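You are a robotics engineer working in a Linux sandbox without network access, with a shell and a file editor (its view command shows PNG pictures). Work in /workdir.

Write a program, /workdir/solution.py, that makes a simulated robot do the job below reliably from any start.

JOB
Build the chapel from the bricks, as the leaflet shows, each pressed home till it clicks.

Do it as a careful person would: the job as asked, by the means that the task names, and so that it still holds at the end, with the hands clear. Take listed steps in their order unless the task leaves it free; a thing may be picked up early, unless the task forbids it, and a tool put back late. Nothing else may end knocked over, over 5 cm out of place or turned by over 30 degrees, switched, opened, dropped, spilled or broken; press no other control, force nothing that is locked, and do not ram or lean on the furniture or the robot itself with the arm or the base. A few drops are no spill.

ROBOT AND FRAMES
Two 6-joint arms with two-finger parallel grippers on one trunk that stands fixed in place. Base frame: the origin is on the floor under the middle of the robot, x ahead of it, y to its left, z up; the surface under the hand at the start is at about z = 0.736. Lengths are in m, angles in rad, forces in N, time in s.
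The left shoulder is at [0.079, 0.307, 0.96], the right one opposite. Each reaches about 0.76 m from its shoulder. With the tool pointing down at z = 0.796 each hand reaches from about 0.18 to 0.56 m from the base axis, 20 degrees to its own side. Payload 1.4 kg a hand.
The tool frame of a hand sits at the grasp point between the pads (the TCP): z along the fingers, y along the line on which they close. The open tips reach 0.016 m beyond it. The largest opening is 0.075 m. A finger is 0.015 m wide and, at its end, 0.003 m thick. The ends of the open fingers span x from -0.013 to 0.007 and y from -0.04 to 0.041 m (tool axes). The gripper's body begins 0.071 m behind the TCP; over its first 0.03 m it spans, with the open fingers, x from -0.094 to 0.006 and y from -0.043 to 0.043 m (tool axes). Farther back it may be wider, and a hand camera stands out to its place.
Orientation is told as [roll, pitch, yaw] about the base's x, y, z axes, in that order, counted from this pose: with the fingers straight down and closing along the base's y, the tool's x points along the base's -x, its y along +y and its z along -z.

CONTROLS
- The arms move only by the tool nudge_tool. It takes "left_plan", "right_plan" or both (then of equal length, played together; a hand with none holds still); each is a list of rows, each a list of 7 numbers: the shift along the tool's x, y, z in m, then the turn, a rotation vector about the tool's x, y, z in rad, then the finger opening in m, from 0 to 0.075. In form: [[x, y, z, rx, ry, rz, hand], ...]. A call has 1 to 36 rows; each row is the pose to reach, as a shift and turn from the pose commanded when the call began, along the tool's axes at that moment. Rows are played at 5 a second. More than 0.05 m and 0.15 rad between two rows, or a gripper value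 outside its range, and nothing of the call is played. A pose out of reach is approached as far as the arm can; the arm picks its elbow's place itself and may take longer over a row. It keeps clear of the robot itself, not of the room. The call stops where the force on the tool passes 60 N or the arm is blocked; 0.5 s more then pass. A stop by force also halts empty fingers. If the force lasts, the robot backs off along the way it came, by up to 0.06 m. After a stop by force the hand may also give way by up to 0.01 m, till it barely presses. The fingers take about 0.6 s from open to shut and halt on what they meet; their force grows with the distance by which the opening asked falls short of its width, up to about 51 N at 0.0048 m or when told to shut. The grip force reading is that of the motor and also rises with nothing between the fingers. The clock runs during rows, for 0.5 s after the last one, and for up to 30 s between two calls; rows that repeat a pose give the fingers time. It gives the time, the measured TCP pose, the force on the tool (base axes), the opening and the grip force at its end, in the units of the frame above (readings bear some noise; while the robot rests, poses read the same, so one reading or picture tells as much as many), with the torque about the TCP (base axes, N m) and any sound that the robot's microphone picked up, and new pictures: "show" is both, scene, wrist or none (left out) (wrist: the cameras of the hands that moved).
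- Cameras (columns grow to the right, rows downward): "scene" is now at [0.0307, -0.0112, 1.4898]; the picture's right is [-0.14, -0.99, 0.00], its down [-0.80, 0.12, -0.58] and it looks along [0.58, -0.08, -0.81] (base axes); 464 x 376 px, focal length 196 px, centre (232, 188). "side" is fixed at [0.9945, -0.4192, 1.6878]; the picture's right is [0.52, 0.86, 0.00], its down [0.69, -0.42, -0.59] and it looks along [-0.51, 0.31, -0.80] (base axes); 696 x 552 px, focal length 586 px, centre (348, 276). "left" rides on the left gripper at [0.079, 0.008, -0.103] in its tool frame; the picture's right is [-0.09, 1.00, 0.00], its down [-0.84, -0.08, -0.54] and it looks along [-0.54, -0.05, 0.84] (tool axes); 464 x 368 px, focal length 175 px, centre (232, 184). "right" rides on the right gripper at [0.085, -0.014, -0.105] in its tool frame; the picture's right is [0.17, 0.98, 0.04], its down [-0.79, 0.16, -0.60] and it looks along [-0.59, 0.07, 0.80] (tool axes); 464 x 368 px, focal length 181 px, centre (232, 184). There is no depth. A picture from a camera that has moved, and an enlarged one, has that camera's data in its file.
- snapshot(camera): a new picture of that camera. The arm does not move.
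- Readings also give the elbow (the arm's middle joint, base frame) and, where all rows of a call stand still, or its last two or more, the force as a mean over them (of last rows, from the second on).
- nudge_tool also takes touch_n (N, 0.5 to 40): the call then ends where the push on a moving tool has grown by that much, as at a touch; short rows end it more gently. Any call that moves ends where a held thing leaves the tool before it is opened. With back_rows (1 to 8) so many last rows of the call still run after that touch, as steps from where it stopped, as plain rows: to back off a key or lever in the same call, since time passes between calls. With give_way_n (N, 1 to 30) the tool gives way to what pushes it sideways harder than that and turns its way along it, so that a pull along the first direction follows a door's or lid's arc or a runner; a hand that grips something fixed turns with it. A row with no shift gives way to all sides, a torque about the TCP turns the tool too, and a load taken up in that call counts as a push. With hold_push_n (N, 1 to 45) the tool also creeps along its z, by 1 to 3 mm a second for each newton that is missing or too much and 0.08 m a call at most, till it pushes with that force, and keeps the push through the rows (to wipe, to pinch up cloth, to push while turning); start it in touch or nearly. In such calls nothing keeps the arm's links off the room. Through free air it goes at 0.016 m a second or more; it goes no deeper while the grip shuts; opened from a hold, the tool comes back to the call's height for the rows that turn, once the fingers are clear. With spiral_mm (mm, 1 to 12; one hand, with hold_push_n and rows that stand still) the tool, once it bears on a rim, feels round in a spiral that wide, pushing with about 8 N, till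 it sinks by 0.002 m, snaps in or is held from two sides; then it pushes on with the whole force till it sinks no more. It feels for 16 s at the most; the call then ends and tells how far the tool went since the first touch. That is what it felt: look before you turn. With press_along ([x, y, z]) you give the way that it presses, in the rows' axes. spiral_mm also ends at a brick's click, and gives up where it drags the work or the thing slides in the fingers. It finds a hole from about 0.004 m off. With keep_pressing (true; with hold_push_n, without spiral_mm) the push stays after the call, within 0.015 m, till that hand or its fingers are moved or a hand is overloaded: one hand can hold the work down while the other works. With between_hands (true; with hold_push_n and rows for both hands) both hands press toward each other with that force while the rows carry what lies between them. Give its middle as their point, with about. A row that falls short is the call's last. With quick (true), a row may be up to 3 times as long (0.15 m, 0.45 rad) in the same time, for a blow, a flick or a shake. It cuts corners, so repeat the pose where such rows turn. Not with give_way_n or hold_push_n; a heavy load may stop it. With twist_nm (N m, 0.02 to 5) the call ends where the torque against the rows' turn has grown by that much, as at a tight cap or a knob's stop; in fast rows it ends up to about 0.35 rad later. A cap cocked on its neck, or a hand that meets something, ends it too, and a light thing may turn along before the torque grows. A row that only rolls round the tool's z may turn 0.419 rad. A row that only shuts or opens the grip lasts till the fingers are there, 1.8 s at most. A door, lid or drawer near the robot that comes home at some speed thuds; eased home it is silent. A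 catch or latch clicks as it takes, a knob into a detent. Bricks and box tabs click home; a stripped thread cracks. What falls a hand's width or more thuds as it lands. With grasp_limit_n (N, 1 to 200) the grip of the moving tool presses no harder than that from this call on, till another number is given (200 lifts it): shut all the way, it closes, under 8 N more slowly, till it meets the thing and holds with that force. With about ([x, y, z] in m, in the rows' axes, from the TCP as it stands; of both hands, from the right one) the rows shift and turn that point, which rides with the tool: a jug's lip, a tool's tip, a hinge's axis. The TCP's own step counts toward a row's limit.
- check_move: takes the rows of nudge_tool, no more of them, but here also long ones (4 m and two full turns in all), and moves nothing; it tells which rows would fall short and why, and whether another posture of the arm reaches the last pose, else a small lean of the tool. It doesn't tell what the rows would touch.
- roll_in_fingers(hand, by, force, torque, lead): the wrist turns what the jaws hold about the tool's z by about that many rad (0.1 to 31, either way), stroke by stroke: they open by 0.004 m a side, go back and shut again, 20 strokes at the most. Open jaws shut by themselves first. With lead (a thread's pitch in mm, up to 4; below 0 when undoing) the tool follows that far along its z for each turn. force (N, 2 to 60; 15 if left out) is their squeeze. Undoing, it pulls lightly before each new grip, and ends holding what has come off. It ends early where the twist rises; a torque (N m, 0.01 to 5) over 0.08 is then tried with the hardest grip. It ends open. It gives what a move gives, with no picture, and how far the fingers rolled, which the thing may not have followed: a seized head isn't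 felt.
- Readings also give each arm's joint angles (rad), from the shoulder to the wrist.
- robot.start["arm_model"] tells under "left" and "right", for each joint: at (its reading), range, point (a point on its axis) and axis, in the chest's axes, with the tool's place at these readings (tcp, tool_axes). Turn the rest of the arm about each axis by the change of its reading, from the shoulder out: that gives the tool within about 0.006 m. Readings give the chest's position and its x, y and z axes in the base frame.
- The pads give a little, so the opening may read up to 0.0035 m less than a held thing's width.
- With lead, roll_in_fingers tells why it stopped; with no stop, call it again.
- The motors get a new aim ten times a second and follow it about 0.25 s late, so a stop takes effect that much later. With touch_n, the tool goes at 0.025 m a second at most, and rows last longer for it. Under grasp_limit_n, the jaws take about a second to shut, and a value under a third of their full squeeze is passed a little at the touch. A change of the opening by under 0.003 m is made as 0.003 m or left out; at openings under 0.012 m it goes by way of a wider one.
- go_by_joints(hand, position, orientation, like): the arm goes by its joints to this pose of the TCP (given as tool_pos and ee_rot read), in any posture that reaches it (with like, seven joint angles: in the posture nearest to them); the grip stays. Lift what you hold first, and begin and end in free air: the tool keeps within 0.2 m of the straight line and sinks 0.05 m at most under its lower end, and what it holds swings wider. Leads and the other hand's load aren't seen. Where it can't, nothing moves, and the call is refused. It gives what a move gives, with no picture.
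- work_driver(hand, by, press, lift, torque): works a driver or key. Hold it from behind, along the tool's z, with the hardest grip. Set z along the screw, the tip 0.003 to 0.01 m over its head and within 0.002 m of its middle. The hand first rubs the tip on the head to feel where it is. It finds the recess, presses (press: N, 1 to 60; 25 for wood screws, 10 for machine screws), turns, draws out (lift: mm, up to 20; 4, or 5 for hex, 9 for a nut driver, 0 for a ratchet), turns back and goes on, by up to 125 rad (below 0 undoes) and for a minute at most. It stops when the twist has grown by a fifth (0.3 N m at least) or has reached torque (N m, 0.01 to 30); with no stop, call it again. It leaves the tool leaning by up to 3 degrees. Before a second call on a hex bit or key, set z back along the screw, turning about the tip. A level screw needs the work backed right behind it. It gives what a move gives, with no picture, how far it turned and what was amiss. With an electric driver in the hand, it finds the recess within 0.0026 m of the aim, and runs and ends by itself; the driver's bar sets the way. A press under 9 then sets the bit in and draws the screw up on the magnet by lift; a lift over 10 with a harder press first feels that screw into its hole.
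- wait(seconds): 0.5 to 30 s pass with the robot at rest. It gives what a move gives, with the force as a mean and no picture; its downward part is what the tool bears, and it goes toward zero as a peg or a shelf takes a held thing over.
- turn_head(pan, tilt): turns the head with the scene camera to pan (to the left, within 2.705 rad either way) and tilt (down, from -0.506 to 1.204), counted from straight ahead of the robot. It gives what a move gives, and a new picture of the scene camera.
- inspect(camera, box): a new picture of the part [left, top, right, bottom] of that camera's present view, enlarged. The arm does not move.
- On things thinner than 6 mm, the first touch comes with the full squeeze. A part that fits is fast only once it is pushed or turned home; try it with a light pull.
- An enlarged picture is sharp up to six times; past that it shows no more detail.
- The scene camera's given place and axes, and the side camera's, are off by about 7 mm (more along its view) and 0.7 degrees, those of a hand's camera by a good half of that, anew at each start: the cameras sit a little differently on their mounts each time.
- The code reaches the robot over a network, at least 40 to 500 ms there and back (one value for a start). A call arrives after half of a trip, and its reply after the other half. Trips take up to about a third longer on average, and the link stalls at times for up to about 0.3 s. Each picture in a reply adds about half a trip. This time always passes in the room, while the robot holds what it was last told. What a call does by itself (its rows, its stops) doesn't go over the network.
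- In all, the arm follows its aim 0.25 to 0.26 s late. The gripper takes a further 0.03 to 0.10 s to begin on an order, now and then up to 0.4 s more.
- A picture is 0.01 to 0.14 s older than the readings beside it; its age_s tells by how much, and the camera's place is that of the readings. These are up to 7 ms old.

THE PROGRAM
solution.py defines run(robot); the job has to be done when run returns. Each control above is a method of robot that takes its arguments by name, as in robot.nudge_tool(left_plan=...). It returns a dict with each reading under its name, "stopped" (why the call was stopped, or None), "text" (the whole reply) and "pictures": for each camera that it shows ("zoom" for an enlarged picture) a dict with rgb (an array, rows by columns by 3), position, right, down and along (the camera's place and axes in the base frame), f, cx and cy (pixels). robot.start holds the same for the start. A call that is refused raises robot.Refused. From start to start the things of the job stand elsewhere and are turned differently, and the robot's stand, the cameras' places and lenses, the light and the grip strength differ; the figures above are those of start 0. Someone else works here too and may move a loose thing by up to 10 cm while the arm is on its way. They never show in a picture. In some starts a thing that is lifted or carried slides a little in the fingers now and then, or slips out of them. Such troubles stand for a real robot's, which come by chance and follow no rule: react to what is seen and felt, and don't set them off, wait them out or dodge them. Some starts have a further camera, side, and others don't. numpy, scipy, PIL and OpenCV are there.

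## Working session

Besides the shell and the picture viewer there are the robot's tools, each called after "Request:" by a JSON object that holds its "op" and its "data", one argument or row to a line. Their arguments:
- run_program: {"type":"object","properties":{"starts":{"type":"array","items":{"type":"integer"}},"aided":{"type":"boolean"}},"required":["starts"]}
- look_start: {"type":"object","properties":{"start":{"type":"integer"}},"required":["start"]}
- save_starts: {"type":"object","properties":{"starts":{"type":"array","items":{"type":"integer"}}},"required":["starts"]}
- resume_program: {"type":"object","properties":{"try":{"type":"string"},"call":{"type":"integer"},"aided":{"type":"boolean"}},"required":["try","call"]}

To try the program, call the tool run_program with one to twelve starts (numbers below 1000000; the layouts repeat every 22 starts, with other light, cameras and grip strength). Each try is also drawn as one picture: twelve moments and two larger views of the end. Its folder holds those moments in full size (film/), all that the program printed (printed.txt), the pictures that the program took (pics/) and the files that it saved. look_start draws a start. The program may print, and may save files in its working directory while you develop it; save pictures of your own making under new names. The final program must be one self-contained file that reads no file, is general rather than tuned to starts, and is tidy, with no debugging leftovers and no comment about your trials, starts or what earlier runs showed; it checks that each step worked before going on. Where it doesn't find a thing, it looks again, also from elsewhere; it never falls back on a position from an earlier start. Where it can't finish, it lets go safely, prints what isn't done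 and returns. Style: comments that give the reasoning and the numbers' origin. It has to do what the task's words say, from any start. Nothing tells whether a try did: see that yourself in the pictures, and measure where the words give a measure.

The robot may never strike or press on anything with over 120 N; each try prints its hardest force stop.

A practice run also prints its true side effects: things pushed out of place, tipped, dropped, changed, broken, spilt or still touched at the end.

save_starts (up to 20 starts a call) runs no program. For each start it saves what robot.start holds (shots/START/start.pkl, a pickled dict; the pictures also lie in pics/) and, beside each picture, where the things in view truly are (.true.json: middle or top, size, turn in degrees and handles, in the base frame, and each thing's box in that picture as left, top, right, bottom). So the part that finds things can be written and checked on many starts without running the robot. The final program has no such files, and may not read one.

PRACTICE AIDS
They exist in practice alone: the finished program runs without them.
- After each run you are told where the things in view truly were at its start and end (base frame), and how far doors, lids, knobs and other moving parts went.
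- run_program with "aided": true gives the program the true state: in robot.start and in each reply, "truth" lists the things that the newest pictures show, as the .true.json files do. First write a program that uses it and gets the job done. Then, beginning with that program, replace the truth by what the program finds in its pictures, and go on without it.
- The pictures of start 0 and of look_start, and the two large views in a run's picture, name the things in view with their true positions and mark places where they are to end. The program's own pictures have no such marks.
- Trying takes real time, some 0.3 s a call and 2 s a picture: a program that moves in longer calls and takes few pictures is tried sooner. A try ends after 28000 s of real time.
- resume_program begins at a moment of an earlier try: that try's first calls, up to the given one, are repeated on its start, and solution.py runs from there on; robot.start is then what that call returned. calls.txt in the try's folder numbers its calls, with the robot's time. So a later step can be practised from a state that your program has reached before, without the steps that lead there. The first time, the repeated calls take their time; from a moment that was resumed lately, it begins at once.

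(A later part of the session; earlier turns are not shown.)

```bash
cd /workdir && wc -l src/*.py && cat src/a_geom.py src/b_view.py
```

```text
   201 src/a_geom.py
   186 src/b_view.py
   349 src/c_survey.py
   324 src/d_arm.py
   350 src/e_room.py
   254 src/f_hand.py
   238 src/g_fit.py
   194 src/h_build.py
  2096 total
from collections import namedtuple
from itertools import islice, product

import cv2
import numpy as np
from scipy.optimize import linear_sum_assignment
from scipy.spatial import ConvexHull
from scipy.spatial.transform import Rotation

cv2.setNumThreads(1)
UP = np.array([0.0, 0.0, 1.0])


# ---------------------------------------------------------------- poses (4 x 4 matrices)

def pose(position=(0, 0, 0), turn=(0, 0, 0)):
    """A pose from a place and a rotation vector or matrix."""
    out = np.eye(4)
    turn = np.asarray(turn, float)
    out[:3, :3] = turn if turn.ndim == 2 else cv2.Rodrigues(turn)[0]
    out[:3, 3] = position
    return out


def flat(x, y, z, yaw):
    return pose((x, y, z), (0, 0, yaw))


def inverse(frame):
    return pose(-frame[:3, :3].T @ frame[:3, 3], frame[:3, :3].T)


def apply(frame, points):
    return np.asarray(points) @ frame[:3, :3].T + frame[:3, 3]


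def shifted(frame, by):
    return pose(frame[:3, 3] + by, frame[:3, :3])


def turn_of(frame):
    return Rotation.from_matrix(frame[:3, :3]).as_rotvec()


def yaw_of(frame):
    return np.arctan2(frame[1, 0], frame[0, 0])


def wrap(angle, period=2 * np.pi):
    return (angle + period / 2) % period - period / 2


def norm(vector):
    return np.linalg.norm(vector, axis=-1)


def levelled(frame):
    return flat(*frame[:3, 3], yaw_of(frame))


def tilt_of(frame):
    return np.arccos(np.clip(frame[2, 2], -1, 1))


# ---------------------------------------------------------------- the bricks

# Measured on the bricks: twice the size of the common small ones, with hollow studs.
PITCH, BRICK, THIN = 0.016, 0.0192, 0.0064
STUD_RADIUS, HOLE_RADIUS, STUD_HEIGHT = 0.0047, 0.003, 0.0041
PLAY = 0.0001        # each side lies this far inside the stud grid
SLOPE_LIP = 0.0068   # height of a roof brick's low end


class Solid:
    """A convex body: its corners, face planes and the edges between the faces."""

    studs = np.zeros((0, 3))

    def __init__(self, corners):
        self.corners = np.array(corners, float)
        planes = np.unique(ConvexHull(self.corners).equations.round(7) + 0.0, axis=0)
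        self.normals, self.offsets = planes[:, :3], planes[:, 3]
        on_face = np.abs(self.corners @ self.normals.T + self.offsets) < 1e-6
        self.faces = [np.flatnonzero(column) for column in on_face.T]
        self.edges = []
        for a in range(len(self.corners)):
            for b in range(a):
                shared = np.flatnonzero(on_face[a] & on_face[b])
                if len(shared) == 2:
                    self.edges.append((a, b, *shared))

    def hides(self, eye, points, margin=-0.0003):
        """Which points are behind the body, grown by margin, as seen from eye."""
        start = self.normals @ eye + self.offsets - margin
        rate = (points - eye) @ self.normals.T
        with np.errstate(divide='ignore', invalid='ignore'):
            cross = -start / rate
        enter = np.where(rate < 0, cross, 0).max(axis=1)
        leave = np.where(rate >= 0, cross, 1).min(axis=1)
        return enter < np.minimum(leave, 1)


class Shape(Solid):
    """A brick; the origin is the middle of its underside, x runs along its length."""

    def __init__(self, name, long, wide, height, studded=True, sloped=False):
        self.name, self.height, self.sloped = name, height, sloped
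        self.half = np.array([long, wide]) * PITCH / 2 - PLAY
        x, y = self.half
        profile = [(-x, 0), (x, 0), (x, height), (-x, height)]
        columns = range(long)
        if sloped:   # the high end, with the one row of studs, is at +x
            profile[3:] = [(x + PLAY - PITCH, height), (-x, SLOPE_LIP)]
            columns = [long - 1]
        super().__init__([(u, side, z) for u, z in profile for side in (-y, y)])
        self.studs = np.array([((i - (long - 1) / 2) * PITCH, (j - (wide - 1) / 2) * PITCH, height + STUD_HEIGHT)
                               for i in columns for j in range(wide) if studded]).reshape(-1, 3)
        # the turn after which the shape looks the same again
        self.period = 2 * np.pi if sloped else np.pi / 2 if long == wide else np.pi
        self.middle = np.array([0, 0, height / 2])
        self.top = height + STUD_HEIGHT * studded
        self.radius = norm(self.half)

    def outline(self, eye, step):
        """Edge samples that face the eye: rows of point, tangent, sign and weight.

        The sign tells on which side of a stud's ring the picture is brighter; the ring's top is
        brighter than its hole and its wall. A body's edges have sign 0: either side may be.
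        """
        rows = []
        facing = self.normals @ eye + self.offsets > 0
        for a, b, one, other in self.edges:
            if facing[one] or facing[other]:
                along = self.corners[b] - self.corners[a]
                count = max(1, round(norm(along) / step))
                block = np.zeros((count, 8))
                block[:, :3] = self.corners[a] + np.outer((np.arange(count) + 0.5) / count, along)
                block[:, 3:6] = along / norm(along)
                blunt = self.normals[one] @ self.normals[other] > 0.7
                block[:, 7] = 0.3 if blunt else 1.0
                rows.append(block)
        if len(self.studs) and eye[2] > self.height + STUD_HEIGHT:
            for radius, sign in ((HOLE_RADIUS, 1), (STUD_RADIUS, -1)):
                count = max(8, round(2 * np.pi * radius / step))
                angle = np.arange(count) * 2 * np.pi / count
                ring = np.zeros((count, 8))
                ring[:, 0], ring[:, 1] = radius * np.cos(angle), radius * np.sin(angle)
                ring[:, 3], ring[:, 4], ring[:, 6], ring[:, 7] = -np.sin(angle), np.cos(angle), sign, 1.0
                rows.append((ring + np.pad(self.studs, ((0, 0), (0, 5)))[:, None]).reshape(-1, 8))
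        rows = np.vstack(rows)
        return rows[~self.studs_hide(eye, rows[:, :3])]

    def studs_hide(self, eye, points):
        hidden = np.zeros(len(points), bool)
        top = self.height + STUD_HEIGHT
        if len(self.studs) and eye[2] > top:
            low = np.flatnonzero(points[:, 2] < top - 0.001)
            for level in (top, top - STUD_HEIGHT / 2):
                share = (level - eye[2]) / (points[low, 2] - eye[2])
                passing = eye[:2] + share[:, None] * (points[low, :2] - eye[:2])
                hidden[low] |= (norm(passing[:, None] - self.studs[:, :2]) < STUD_RADIUS + 0.0004).any(axis=1)
        return hidden


BASE = Shape('base plate', 10, 6, THIN)
TILE = Shape('2x2 tile', 2, 2, THIN, studded=False)
PLATE = Shape('2x2 plate', 2, 2, THIN)
SLOPE = Shape('2x3 sloped brick', 3, 2, BRICK, sloped=True)
B22, B23, B24 = (Shape(f'2x{n} brick', n, 2, BRICK) for n in (2, 3, 4))
B12, B14 = (Shape(f'1x{n} brick', n, 1, BRICK) for n in (2, 4))
SMALL_SHAPES = (TILE, PLATE, SLOPE, B22, B23, B24, B12, B14)


# ---------------------------------------------------------------- the chapel, from the leaflet

Step = namedtuple('Step', 'shape colour slot')


def step(shape, colour, x, y, level, yaw=0):
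    """x and y in studs from the base plate's middle, to the right and to the back; level in bricks."""
    return Step(shape, colour, flat(x * PITCH, y * PITCH, THIN + level * BRICK, yaw))


# The leaflet's order. Within one of its pictures the middle piece goes first, so that no piece
# has to be fitted between two others.
CHAPEL = (
    step(TILE, 'beige', 0, -1, 0), step(B22, 'brown', 0, 1, 0),
    step(B23, 'grey', -2.5, 1, 0), step(B23, 'grey', 2.5, 1, 0),
    step(B22, 'brown', 0, 1, 1), step(B23, 'blue', -2.5, 1, 1), step(B23, 'purple', 2.5, 1, 1),
    step(B24, 'white', -2, 1, 2), step(B24, 'white', 2, 1, 2),
    step(B22, 'white', 0, 1, 3), step(SLOPE, 'red', -2.5, 1, 3), step(SLOPE, 'red', 2.5, 1, 3, np.pi),
    step(B22, 'light blue', 0, 1, 4), step(PLATE, 'red', 0, 1, 5),
    step(B12, 'yellow', 0, 0.5, 16 / 3), step(B12, 'yellow', 0, 0.5, 19 / 3),
    step(B14, 'yellow', 0, 0.5, 22 / 3), step(B12, 'yellow', 0, 0.5, 25 / 3),
)
SPARES = ((B24, 'red'), (B22, 'grey'))   # on the table, but not in the leaflet


def chapel_parts(count):
    """The base plate and the first count pieces, as (shape, pose on the base plate)."""
    return [(BASE, np.eye(4))] + [(shape, slot) for shape, _, slot in CHAPEL[:count]]


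# ---------------------------------------------------------------- fitting shapes to pictures

def visible_edges(parts, eye, step, blinds=()):
    """The edge samples of parts, a list of (shape, pose), that the eye can see.

    blinds are further (solid, pose, margin) that only hide things. Column 8 numbers the part.
    """
    blocks = []
    for index, (shape, frame) in enumerate(parts):
        rows = shape.outline(apply(inverse(frame), eye), step)
        rows[:, :3] = apply(frame, rows[:, :3])
        rows[:, 3:6] = rows[:, 3:6] @ frame[:3, :3].T
        blocks.append(np.column_stack([rows, np.full(len(rows), index)]))
    rows = np.vstack(blocks)
    for index, (shape, frame) in enumerate(parts if len(parts) > 1 else ()):
        local, local_eye = apply(inverse(frame), rows[:, :3]), apply(inverse(frame), eye)
        hidden = shape.hides(local_eye, local) | shape.studs_hide(local_eye, local)
        rows = rows[~hidden | (rows[:, 8] == index)]
    for solid, frame, margin in blinds:
        back = inverse(frame)
        rows = rows[~solid.hides(apply(back, eye), apply(back, rows[:, :3]), margin)]
    return rows


def seen_edges(parts, frame, step, blinds=()):
    """As visible_edges, with the parts' pose and the blinds given in the camera's frame."""
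    back = inverse(frame)
    return visible_edges(parts, back[:3, 3], step, [(solid, back @ own, margin) for solid, own, margin in blinds])


class View:
    """A picture with its pinhole camera. Poses that its methods take are in the camera's frame."""

    DIRECTIONS = 16

    def __init__(self, picture):
        self.rgb = picture['rgb']
        self.f = picture['f']
        self.centre = np.array([picture['cx'], picture['cy']]) - 0.5   # pixel centres at whole numbers
        axes = np.column_stack([picture['right'], picture['down'], picture['along']])
        self.frame = pose(picture['position'], Rotation.from_matrix(axes).as_matrix())
        self.size = np.array(self.rgb.shape[1::-1])
        self._slopes = {}

    def project(self, points):
        return self.f * points[..., :2] / np.maximum(points[..., 2:], 1e-3) + self.centre

    def ray(self, pixel):
        plane = (np.asarray(pixel) - self.centre) / self.f
        return np.concatenate([plane, np.ones_like(plane[..., :1])], axis=-1)

    def inside(self, pixels, border=2):
        return ((pixels >= border) & (pixels < self.size - 1 - border)).all(axis=-1)

    def slopes(self, blur):
        """Gradients of the log picture, so that dark bricks' edges count like bright ones'."""
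        if blur not in self._slopes:
            smooth = cv2.GaussianBlur(np.log(self.rgb.astype(np.float32) + 30), (0, 0), blur)
            scale = (blur + 0.5) * 2.5 / 8   # a step of 1 then reads as about 1
            self._slopes[blur] = (cv2.Sobel(smooth, -1, 1, 0, scale=scale), cv2.Sobel(smooth, -1, 0, 1, scale=scale))
        return self._slopes[blur]

    def lay(self, rows, frame):
        """Where edge samples fall in the picture: points, pixels and the edges' unit normals."""
        points = apply(frame, rows[:, :3])
        pixels = self.project(points)
        tangent = self.project(points + 1e-4 * rows[:, 3:6] @ frame[:3, :3].T) - pixels
        tangent /= np.maximum(norm(tangent), 1e-9)[:, None]
        return points, pixels, np.column_stack([-tangent[:, 1], tangent[:, 0]])

    def across(self, pixels, normals, signs, offsets, blur):
        """The contrast across each edge sample at the given offsets along its normal."""
        where = (pixels[:, None] + offsets[:, None] * normals[:, None]).astype(np.float32)
        gx, gy = (cv2.remap(g, where[..., 0], where[..., 1], cv2.INTER_LINEAR) for g in self.slopes(blur))
        nx, ny = normals[:, 0, None, None], normals[:, 1, None, None]
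        square, oblique = gx * nx + gy * ny, gy * nx - gx * ny
        contrast = np.where(signs[:, None] == 0, np.sqrt((square ** 2).mean(axis=2)), signs[:, None] * square.mean(axis=2))
        return np.maximum(contrast - 0.7 * np.sqrt((oblique ** 2).mean(axis=2)), 0)

    def evidence(self, rows, frame, slack=0.0004):
        """For each sample in the picture, from 0 to 1, how clearly an edge runs within slack of it."""
        points, pixels, normals = self.lay(rows, frame)
        reach = max(0.8, slack * self.f / np.median(points[:, 2]))
        signed, either = (saturate(self.across(pixels, normals, signs, np.linspace(-reach, reach, 5), 0.8).max(axis=1))
                          for signs in (rows[:, 6], 0 * rows[:, 6]))
        # In glare a brick's top outshines its studs, so the wrong sign counts too, for less.
        return np.maximum(signed, 0.7 * either), self.inside(pixels)

    def quality(self, rows, frame):
        if len(rows) < 10:
            return 0.0
        seen, inside = self.evidence(rows, frame)
        return float(np.average(seen, weights=rows[:, 7] * inside + 1e-9)) if inside.sum() >= 10 else 0.0

    def support(self, rows, frame):
        """How much of the picture the samples explain, less how much they claim that is not there."""
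        seen, inside = self.evidence(rows, frame)
        return ((seen - 0.5) * rows[:, 7] * inside).sum()

    def refine(self, rows, frame, spread, reaches=(0.002, 0.0014, 0.001, 0.0007, 0.0005, 0.0005), prior=None):
        """Moves the pose till the edge samples lie on the picture's edges (robust least squares).

        spread is how far the pose may be from prior: shifts along and turns about its own axes.
        reaches is how far from each sample an edge is sought, round by round.
        """
        prior = frame if prior is None else prior
        stiffness = np.diag(1 / np.square(spread))
        for reach in reaches:
            points, pixels, normals = self.lay(rows, frame)
            keep = self.inside(pixels)
            if keep.sum() < 10:
                break
            points, pixels, normals, used = points[keep], pixels[keep], normals[keep], rows[keep]
            span = max(1.5, reach * self.f / np.median(points[:, 2]))
            offsets = np.linspace(-span, span, 17)
            contrast = self.across(pixels, normals, used[:, 6], offsets, 0.8 if span < 5 else 1.4)
            peak = (contrast[:, 1:-1] >= contrast[:, :-2]) & (contrast[:, 1:-1] >= contrast[:, 2:])
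            merit = peak * np.sqrt(contrast[:, 1:-1]) * np.exp(-0.5 * (offsets[1:-1] / span) ** 2)
            best = merit.argmax(axis=1) + 1
            left, top, right = (contrast[np.arange(len(best)), best + k] for k in (-1, 0, 1))
            between = np.clip(0.5 * (left - right) / np.minimum(left - 2 * top + right, -1e-6), -0.5, 0.5)
            miss = offsets[best] + between * (offsets[1] - offsets[0])
            weight = used[:, 7] * saturate(top) * (merit.max(axis=1) > 0)
            # how a sample moves along its normal, in pixels, when its point moves
            pull = np.column_stack([normals, -(normals * points[:, :2]).sum(axis=1) / points[:, 2]])
            pull = (pull * (self.f / points[:, 2:])) @ frame[:3, :3]
            jacobian = np.column_stack([pull, np.cross(used[:, :3], pull)])
            away = inverse(prior) @ frame
            away = np.concatenate([away[:3, 3], turn_of(away)])
            step = np.zeros(6)
            for width in (1.0, 0.5, 0.35):
                robust = weight / (1 + ((miss - jacobian @ step) / (width * span)) ** 2) ** 2
                robust = robust / EDGE_NOISE ** 2
                step = np.linalg.solve(jacobian.T @ (jacobian * robust[:, None]) + stiffness,
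                                       jacobian.T @ (robust * miss) - stiffness @ away)
            frame = frame @ pose(step[:3], step[3:])
        return frame

    def edge_maps(self, shrink):
        """For the search: per direction, how clearly an edge runs at each pixel of a shrunk picture."""
        key = ('maps', shrink)
        if key not in self._slopes:
            size = tuple(int(n) for n in self.size // shrink)
            crop = self.rgb[:size[1] * shrink, :size[0] * shrink]
            small = np.log(cv2.resize(crop.astype(np.float32), size, interpolation=cv2.INTER_AREA) + 30)
            small = cv2.GaussianBlur(small, (0, 0), 0.6)
            gx, gy = cv2.Sobel(small, -1, 1, 0, scale=0.34), cv2.Sobel(small, -1, 0, 1, scale=0.34)
            xx, xy, yy, x, y = (g.mean(axis=2) for g in (gx * gx, gx * gy, gy * gy, gx, gy))
            maps = np.zeros((2, self.DIRECTIONS, size[1], size[0]), np.uint8)
            for k in range(self.DIRECTIONS):
                c, s = (float(f(2 * np.pi * k / self.DIRECTIONS)) for f in (np.cos, np.sin))
                square = np.maximum(c * c * xx + 2 * c * s * xy + s * s * yy, 0)
                oblique = 0.7 * np.sqrt(np.maximum(xx + yy - square, 0))
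                maps[0, k] = 255 * saturate(np.maximum(np.sqrt(square) - oblique, 0))
                maps[1, k] = 255 * saturate(np.maximum(c * x + s * y - oblique, 0))
            self._slopes[key] = maps.reshape(-1, size[1], size[0])
        return self._slopes[key]

    def slide(self, rows, frame, radius, shrink):
        """The samples' mean evidence for every shift of up to radius shrunk pixels in the picture."""
        maps = self.edge_maps(shrink)
        _, pixels, normals = self.lay(rows, frame)
        normals = normals * np.where(rows[:, 6] < 0, -1, 1)[:, None]
        layers = np.round(np.arctan2(normals[:, 1], normals[:, 0]) * self.DIRECTIONS / (2 * np.pi)).astype(int)
        layers = layers % self.DIRECTIONS + self.DIRECTIONS * (rows[:, 6] != 0)
        corner = np.round((pixels + 0.5) / shrink - 0.5).astype(int) - radius
        width = 2 * radius + 1
        total = np.zeros((width, width), np.int32)
        height_of, width_of = maps.shape[1:]
        for layer, (u, v) in zip(layers.tolist(), corner.tolist()):
            if 0 <= u <= width_of - width and 0 <= v <= height_of - width:
                total += maps[layer, v:v + width, u:u + width]
            elif -width < u < width_of and -width < v < height_of:
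                patch = maps[layer, max(v, 0):v + width, max(u, 0):u + width]
                total[max(-v, 0):max(-v, 0) + patch.shape[0], max(-u, 0):max(-u, 0) + patch.shape[1]] += patch
        return total / (255.0 * len(rows))


EDGE_NOISE = 1.5   # pixels; more than one sample's scatter, since neighbours err together


def saturate(contrast):
    """0 for grain (about 0.03 in the log picture), near 1 for any clear edge."""
    return contrast ** 2 / (contrast ** 2 + 0.07 ** 2)
```

```bash
cd /workdir && cat src/c_survey.py
```

```text
# ---------------------------------------------------------------- finding pieces on the table

def footprint(shape, frame):
    x, y = shape.half
    return apply(frame, [(-x, -y, 0), (x, -y, 0), (x, y, 0), (-x, y, 0)])[:, :2]


def overlap(one, other):
    return cv2.intersectConvexConvex(np.float32(one * 1000), np.float32(other * 1000))[0] * 1e-6


def on_level(view, camera, pixels, height):
    """Where the rays through these pixels meet the level plane at height."""
    rays = view.ray(pixels) @ camera[:3, :3].T
    return camera[:3, 3] + rays * ((height - camera[2, 3]) / rays[..., 2:])


def mosaic(tiles):
    """Joins overlapping enlarged pictures of one camera and focal length into one picture."""
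    origin = np.max([(t['cx'], t['cy']) for t in tiles], axis=0)
    shifts = [origin - (t['cx'], t['cy']) for t in tiles]
    size = tuple(int(n) for n in np.max(shifts, axis=0) + tiles[0]['rgb'].shape[1::-1] - 1)
    joined = np.zeros((size[1], size[0], 3), np.uint8)
    filled = np.zeros((size[1], size[0]), bool)
    for tile, (u, v) in zip(tiles, shifts):
        move = np.float32([[1, 0, u], [0, 1, v]])
        laid = cv2.warpAffine(tile['rgb'], move, size, borderMode=cv2.BORDER_REPLICATE)
        covered = cv2.warpAffine(np.ones(tile['rgb'].shape[:2], np.uint8), move, size, flags=cv2.INTER_NEAREST) > 0
        shared = covered & filled
        # Each picture has its own exposure; a step at a seam would read as an edge.
        gain = np.median((joined[shared] + 1.0) / (laid[shared] + 1.0), axis=0) if shared.any() else 1
        joined[covered & ~filled] = np.clip(laid[covered & ~filled] * gain, 0, 255)
        filled |= covered
    return dict(tiles[0], rgb=joined, cx=origin[0], cy=origin[1])


def cropped(picture, low, high):
    low = np.maximum(low, 0).astype(int)
    return dict(picture, rgb=picture['rgb'][low[1]:int(high[1]), low[0]:int(high[0])],
                cx=picture['cx'] - low[0], cy=picture['cy'] - low[1])


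def bare_table(rgb, middle):
    """The table top: the smooth region, free of edges, that covers most of the mask middle."""
    smooth = cv2.GaussianBlur(np.log(rgb.astype(np.float32) + 30), (0, 0), 1.2)
    steep = cv2.magnitude(cv2.Sobel(smooth, -1, 1, 0), cv2.Sobel(smooth, -1, 0, 1)).max(axis=2) * 0.53
    tint = smooth - smooth.mean(axis=2, keepdims=True)
    coloured = np.abs(tint - np.median(tint[middle], axis=0)).max(axis=2) > 0.1
    busy = cv2.morphologyEx(np.uint8((steep > 0.11) | coloured), cv2.MORPH_CLOSE, np.ones((5, 5), np.uint8))
    _, labels = cv2.connectedComponents(1 - busy, connectivity=4)
    votes = np.bincount(labels[middle])
    votes[0] = 0
    return labels == votes.argmax()


def edge_headings(view, camera, mask, height):
    """The likeliest headings, modulo a quarter turn, of the straight level edges within mask."""
    gx, gy = view.slopes(1.4)
    channel = (gx ** 2 + gy ** 2).argmax(axis=2)[..., None]
    gx, gy = (np.take_along_axis(g, channel, 2)[..., 0][mask] for g in (gx, gy))
    pixels = np.argwhere(mask)[:, ::-1].astype(float)
    strength = np.hypot(gx, gy) + 1e-9
    run = (on_level(view, camera, pixels + np.column_stack([-gy, gx]) / strength[:, None], height)
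           - on_level(view, camera, pixels, height))
    degrees = np.degrees(np.arctan2(run[:, 1], run[:, 0])).round().astype(int) % 90
    votes = np.bincount(degrees, np.minimum(strength, 0.5) ** 2, 90)
    votes = sum(np.roll(votes, k) * (4 - abs(k)) for k in range(-3, 4))
    headings = []
    for _ in range(3):
        peak = int(votes.argmax())
        headings.append(np.radians(peak))
        votes[np.arange(peak - 7, peak + 8) % 90] = 0
    return headings


def silhouette(view, shape, frame, mask=None, value=1):
    mask = np.zeros(view.rgb.shape[:2], np.uint8) if mask is None else mask
    points = apply(frame, np.vstack([shape.corners, shape.studs]))
    if points[:, 2].min() > 0.01:
        cv2.fillConvexPoly(mask, cv2.convexHull(np.int32(view.project(points).round())), value)
    return mask


def grown(mask, by):
    return (cv2.dilate if by > 0 else cv2.erode)(np.uint8(mask), np.ones((2 * abs(by) + 1,) * 2, np.uint8)) > 0


def colour_of(view, shape, frame):
    """Brightness, red over green and blue over green of a fitted shape, as logs against the table's."""
    mask = silhouette(view, shape, frame)
    millimetre = max(1, round(0.001 * view.f / frame[2, 3]))
    inner, around = grown(mask, -millimetre), grown(mask, 20 * millimetre) & ~grown(mask, 8 * millimetre)
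    if inner.sum() < 10 or around.sum() < 10:
        return np.zeros(3)
    colours, ground = np.log(view.rgb[inner] + 12.0), np.log(view.rgb[around] + 12.0)
    grey = np.ptp(ground, axis=1) < 0.3
    ground = ground[grey] if grey.sum() > 10 else ground
    # Glare bleaches a brick's top, so its colour is read from its darker part.
    order = np.argsort(colours.mean(axis=1))
    red, green, blue = colours[order[len(order) // 10:len(order) // 2]].mean(axis=0) - np.median(ground, axis=0)
    return np.array([(red + green + blue) / 3, red - green, blue - green])


# What colour_of gives for each plastic, and how much that varies with light and camera.
COLOURS = {
    'green': ((-0.95, -1.1, -0.85), (0.3, 0.25, 0.25)),
    'red': ((-1.2, 1.65, 0.1), (0.3, 0.3, 0.45)),
    'purple': ((-1.25, 0.52, 0.98), (0.3, 0.15, 0.18)),
    'blue': ((-1.35, -0.55, 0.98), (0.3, 0.2, 0.18)),
    'light blue': ((-0.4, -0.4, 0.22), (0.3, 0.1, 0.1)),
    'yellow': ((-0.9, 0.5, -1.12), (0.3, 0.13, 0.25)),
    'brown': ((-1.6, 0.48, -0.21), (0.3, 0.15, 0.15)),
    'grey': ((-0.75, 0.01, 0.01), (0.25, 0.06, 0.06)),
    'white': ((0.1, 0.04, -0.05), (0.25, 0.06, 0.06)),
    'beige': ((0.3, 0.07, -0.25), (0.3, 0.08, 0.13)),
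}


def colour_miss(colour, name):
    """By how many spreads a colour misses a plastic's; glare may add white light, at a price."""
    (level, red, blue), spread = COLOURS[name]
    glare = np.array([0, 0.02, 0.05, 0.1, 0.2, 0.4, 0.8, 1.4])
    plain = np.array([red, 0, blue]) + level - (red + blue) / 3
    seen = np.log(np.exp(2.2 * plain) + glare[:, None]) / 2.2   # light adds up before the camera's gamma
    seen = np.column_stack([seen.mean(axis=1), seen[:, 0] - seen[:, 1], seen[:, 2] - seen[:, 1]])
    return float(np.sqrt((((seen - colour) / spread) ** 2).sum(axis=1) + 9 * np.sqrt(glare)).min())


# The colours in which each shape lies on the table, spare bricks included.
STOCK = {BASE: ('green',), TILE: ('beige',), PLATE: ('red',), SLOPE: ('red',), B12: ('yellow',), B14: ('yellow',),
         B22: ('brown', 'white', 'light blue', 'grey'), B23: ('grey', 'blue', 'purple'), B24: ('white', 'red')}


class Sighting:
    """A shape found in a picture: its pose in the room, how well it fits and its colour."""

    def __init__(self, view, camera, shape, frame, rows):
        self.shape, self.frame = shape, camera @ frame
        evidence, inside = view.evidence(rows, frame)
        self.quality = np.average(evidence * inside, weights=rows[:, 7])
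        if shape is TILE:   # its few edges are easily matched, so its top has to be blank as well
            ghosts = PLATE.outline(inverse(frame)[:3, 3], 0.0015)
            self.quality -= view.evidence(ghosts[ghosts[:, 6] != 0], frame)[0].mean()
        self.colour = colour_of(view, shape, frame)
        oddness = min(colour_miss(self.colour, name) for name in STOCK[shape])
        # Part of a brick fits a smaller shape as well as the whole fits its own, but is worth less.
        self.worth = (self.quality - 0.42) * rows[:, 7].sum() / (1 + min(oddness / 6, 1) ** 2)


def search_patch(view, camera, mask, table):
    """Tries each small shape near the middle of mask, along the headings of the edges there."""
    to_camera, radius = inverse(camera), 26
    middle = on_level(view, camera, np.argwhere(mask).mean(axis=0)[::-1], table + 0.012)
    headings = edge_headings(view, camera, mask, table + 0.012)
    trials = []
    for shape in SMALL_SHAPES:
        own = []
        for yaw in np.add.outer(headings, np.arange(0, shape.period - 0.1, np.pi / 2)).ravel():
            frame = flat(middle[0], middle[1], table, yaw)
            rows = visible_edges([(shape, np.eye(4))], apply(inverse(frame), camera[:3, 3]), 0.003)
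            scores = view.slide(rows, to_camera @ frame, radius, 1)
            shift = np.array(np.unravel_index(scores.argmax(), scores.shape))[::-1] - radius
            frame[:3, 3] = on_level(view, camera, view.project(apply(to_camera, frame[:3, 3])) + shift, table)
            own.append(((scores.max() - 0.22) * len(rows), shape, frame))
        trials += sorted(own, key=lambda trial: -trial[0])[:2 if shape.sloped else 1]
    best = max(trial[0] for trial in trials)
    sightings = []
    for worth, shape, frame in trials:
        if worth > 0.4 * best:
            rows = visible_edges([(shape, np.eye(4))], apply(inverse(frame), camera[:3, 3]), 0.0015)
            seen = view.refine(rows, to_camera @ frame, (0.003, 0.003, 0.004, 0.005, 0.005, 0.1),
                               reaches=(0.0025, 0.0018, 0.0014, 0.0012))
            sightings.append(Sighting(view, camera, shape, seen, rows))
    return [sighting for sighting in sightings if sighting.quality > 0.62]


def locate(view, parts, frame, radius, spread, turns=(0,), lifts=(0,), blinds=(), keep=3):
    """Finds parts near frame: slides their edges over the picture, then refines the best matches.

    turns and lifts are tried about and along the frame's z. Returns the pose and its quality.
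    """
    rows = seen_edges(parts, frame, 0.003, blinds)
    rows = rows[view.inside(view.lay(rows, frame)[1])]
    if len(rows) < 10:
        return frame, 0.0
    rows = rows[np.random.default_rng(0).permutation(len(rows))[:400]]
    anchor = rows[:, :3].mean(axis=0)
    scale = view.f / apply(frame, anchor)[2]
    shrink = max(1, round(scale * 0.0008))
    reach = max(1, round(radius * scale / shrink))
    peaks = []
    for turn in turns:
        for lift in lifts:
            trial = frame @ pose(anchor + lift * UP, turn * UP) @ pose(-anchor)
            scores = view.slide(rows, trial, reach, shrink)
            start, stiffness = apply(trial, anchor), trial[:3, :3] / np.square(spread[:3]) @ trial[:3, :3].T
            for _ in range(keep):
                v, u = np.unravel_index(scores.argmax(), scores.shape)
                ray = view.ray(view.project(start) + shrink * (np.array([u, v]) - reach))
                nearest = ray * (ray @ stiffness @ start) / (ray @ stiffness @ ray)   # as spread counts distance
                peaks.append((scores[v, u], shifted(trial, nearest - start)))
                scores[max(v - 5, 0):v + 6, max(u - 5, 0):u + 6] = 0
    results, tried = [], []
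    for _, trial in sorted(peaks, key=lambda peak: -peak[0]):
        place = apply(trial, anchor)
        if len(tried) < keep and all(norm(view.project(place) - view.project(other)) > 0.005 * scale for other in tried):
            tried.append(place)
            rows = seen_edges(parts, trial, 0.002, blinds)
            trial = view.refine(rows, trial, spread, reaches=(0.003, 0.0025, 0.002, 0.0015, 0.001))
            results.append((view.quality(rows, trial), trial))
    frame = max(results, key=lambda result: result[0])[1]
    rows = seen_edges(parts, frame, 0.0012, blinds)
    frame = view.refine(rows, frame, spread, reaches=(0.0012, 0.0008, 0.0006, 0.0005))
    return frame, view.quality(rows, frame)


def track(view, parts, frame, radius, blinds):
    """As locate, for parts whose distance and turn are known better than this picture can tell them."""
    sight = pose(frame[:3, 3], Rotation.align_vectors([frame[:3, 3]], [UP])[0].as_matrix())
    own = inverse(sight) @ frame
    found, quality = locate(view, [(shape, own @ part) for shape, part in parts], sight, radius,
                            (0.01, 0.01, 1e-5, 1e-4, 1e-4, 1e-4), blinds=blinds, keep=1)
    return found @ own, quality


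def locate_on_studs(view, parts, frame, radius, spread, blinds=(), **search):
    """As locate, but also tries the fit one stud further each way: a field of studs matches there nearly as well."""
    def support(at):
        return view.support(seen_edges(parts, at, 0.002, blinds), at)

    best = locate(view, parts, frame, radius, spread, blinds=blinds, **search)
    for _ in range(8):
        others = [locate(view, parts, best[0] @ pose((x * PITCH, y * PITCH, 0)), 0.002, spread, blinds=blinds, keep=1)
                  for x, y in ((1, 0), (-1, 0), (0, 1), (0, -1))]
        other = max(others, key=lambda result: support(result[0]))
        if support(other[0]) <= support(best[0]) + 10:
            break
        best = other
    return best


def locate_widely(view, parts, frame, blinds):
    """Finds studded parts with a camera that may look some 6 degrees away from where it is thought to."""
    best, spread = (frame, 0.0), (0.02, 0.02, 0.02, 0.1, 0.1, 0.1)
    for pitch, sway in product((0, -0.07, 0.07), repeat=2):
        if best[1] < 0.85:
            other = locate(view, parts, pose(turn=(pitch, sway, 0)) @ frame, 0.012 + 0.06 * norm(frame[:3, 3]), spread,
                           turns=np.radians([-6, -3, 0, 3, 6]), lifts=(-0.012, 0, 0.012), blinds=blinds)
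            best = max(best, other, key=lambda result: result[1])
    return locate_on_studs(view, parts, best[0], 0.002, spread, blinds)


class Overview:
    """What a picture from well above shows of the table, at about a pixel to the millimetre."""

    def __init__(self, picture, camera, table):
        self.picture, self.camera, self.table = picture, camera, table
        self.view = View(picture)
        middle = np.zeros(self.view.rgb.shape[:2], np.uint8)
        corners = [(x, y, table) for x, y in ((0.3, -0.3), (0.6, -0.3), (0.6, 0.3), (0.3, 0.3))]
        cv2.fillConvexPoly(middle, np.int32(self.view.project(apply(inverse(camera), corners))), 1)
        self.bare = bare_table(self.view.rgb, middle > 0)
        top = cv2.fillConvexPoly(np.zeros_like(middle), cv2.convexHull(cv2.findNonZero(np.uint8(self.bare))), 1)
        self.things = top * ~self.bare
        self.outline = self.ground_outline(top)

    def ground_outline(self, mask):
        pixels = cv2.convexHull(cv2.findNonZero(np.uint8(mask)))[:, 0]
        return np.float32(on_level(self.view, self.camera, pixels, self.table)[:, :2])

    def leaflet(self, known):
        """The leaflet as a list of one box, or of none. It is the big thing at the table's far side."""
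        mask = self.things.copy()
        for shape, frame in known:
            silhouette(self.view, shape, inverse(self.camera) @ frame, mask, 0)
        count, labels, stats, middles = cv2.connectedComponentsWithStats(np.uint8(grown(grown(mask, -25), 25)))
        far = [k for k in range(1, count) if on_level(self.view, self.camera, middles[k], self.table)[0] > 0.6]
        if not far:
            return []
        blob = labels == max(far, key=lambda k: stats[k, 4])
        self.things = self.things * ~grown(blob, 3)
        # Its foot is the straight part of the blob's lower border; bricks that touch it there are outvoted.
        columns = np.flatnonzero(blob.any(axis=0))
        rows = len(blob) - 1 - blob[::-1, columns].argmax(axis=0)
        border = on_level(self.view, self.camera, np.column_stack([columns, rows]), self.table)
        pairs = np.random.default_rng(0).integers(len(border), size=(200, 2))
        lines = [flat(*border[a], np.arctan2(*(border[b] - border[a])[1::-1]) - np.pi / 2) for a, b in np.sort(pairs)[:, ::-1]]
        foot = max(lines, key=lambda line: (np.abs(apply(inverse(line), border)[:, 0]) < 0.005).sum())
        back, along, _ = apply(inverse(foot), border).T
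        along = along[back < 0.03]   # higher up, the card looks wider than it is
        # The card leans back by a good 15 degrees and is 0.3 m high.
        middle = foot @ pose((0, (along.min() + along.max()) / 2, 0), (0, np.radians(15), 0)) @ pose((0.1, 0, 0.16))
        return [(middle, (0.1, np.ptp(along) / 2 + 0.01, 0.18))]

    def base_plate(self, parts):
        """The pose of the base plate with what is built on it, or None."""
        red, green, blue = np.moveaxis(self.view.rgb.astype(np.int16), 2, 0)
        greens = grown(grown(self.things * (green > 1.2 * red + 8) * (green > 1.15 * blue + 8), 7), -7)
        count, labels, stats, _ = cv2.connectedComponentsWithStats(np.uint8(greens))
        best, spread = (0.5, None), (0.01, 0.01, 0.002, 0.01, 0.01, 0.1)
        for label in np.argsort(-stats[1:, 4])[:2] + 1:
            mask = labels == label
            if stats[label, 4] < 1500 or self.bare[grown(mask, 25) & ~mask].mean() < 0.15:
                continue
            ground = on_level(self.view, self.camera, np.argwhere(mask)[:, ::-1], self.table + THIN)
            (x, y), _, angle = cv2.minAreaRect(np.float32(ground[:, :2]))
            view = View(cropped(self.picture, stats[label, :2] - 120, stats[label, :2] + stats[label, 2:4] + 80))
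            for yaw in np.radians(angle) + np.arange(2 if len(parts) == 1 else 4) * np.pi / 2:
                seen, quality = locate(view, parts, inverse(self.camera) @ flat(x, y, self.table, yaw), 0.025,
                                       spread, turns=np.radians([-2, 0, 2]), keep=4)
                if quality > best[0]:
                    best = (quality, view, seen)
        return best[1] and self.camera @ locate_on_studs(best[1], parts, best[2], 0.002, spread)[0]

    def loose_pieces(self, known):
        """Sightings of all small shapes but those in known, a list of (shape, pose)."""
        mask = self.things.copy()
        for shape, frame in known:
            silhouette(self.view, shape, inverse(self.camera) @ frame, mask, 0)
        # Bricks have bare table about them; the pictures on the leaflet do not.
        mask = grown(grown(mask, -4), 4) & (cv2.blur(np.float32(self.bare), (81, 81)) > 0.15)
        count, labels, stats, _ = cv2.connectedComponentsWithStats(np.uint8(mask))
        trials = []
        for label in range(1, count):
            if stats[label, 4] < 200:
                continue
            pixels = np.argwhere(labels == label)[:, ::-1]
            # A blob too big for one brick may be several that touch: search it cell by cell.
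            cell = 110 if stats[label, 4] < 4500 and stats[label, 2:4].max() < 110 else 45
            cells = (pixels - pixels.min(axis=0)) // cell @ (1, 1000)
            for key in np.unique(cells):
                part = pixels[cells == key]
                if len(part) >= 200:
                    low = np.maximum(part.min(axis=0) - 70, 0)
                    view = View(cropped(self.picture, low, part.max(axis=0) + 70))
                    patch = np.zeros(view.rgb.shape[:2], np.uint8)
                    patch[part[:, 1] - low[1], part[:, 0] - low[0]] = 1
                    trials += search_patch(view, self.camera, grown(patch, 2), self.table)
        found, taken = [], [footprint(*part) for part in known]
        for sighting in sorted(trials, key=lambda s: -s.worth):
            ground = footprint(sighting.shape, sighting.frame)
            if all(overlap(ground, other) < 1e-4 for other in taken):
                own = silhouette(self.view, sighting.shape, inverse(self.camera) @ sighting.frame)
                if self.bare[grown(own, 16) & ~grown(own, 6)].mean() > 0.3 and self.bare[own > 0].mean() < 0.5:
                    found.append(sighting)
                    taken.append(ground)
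        return found
```

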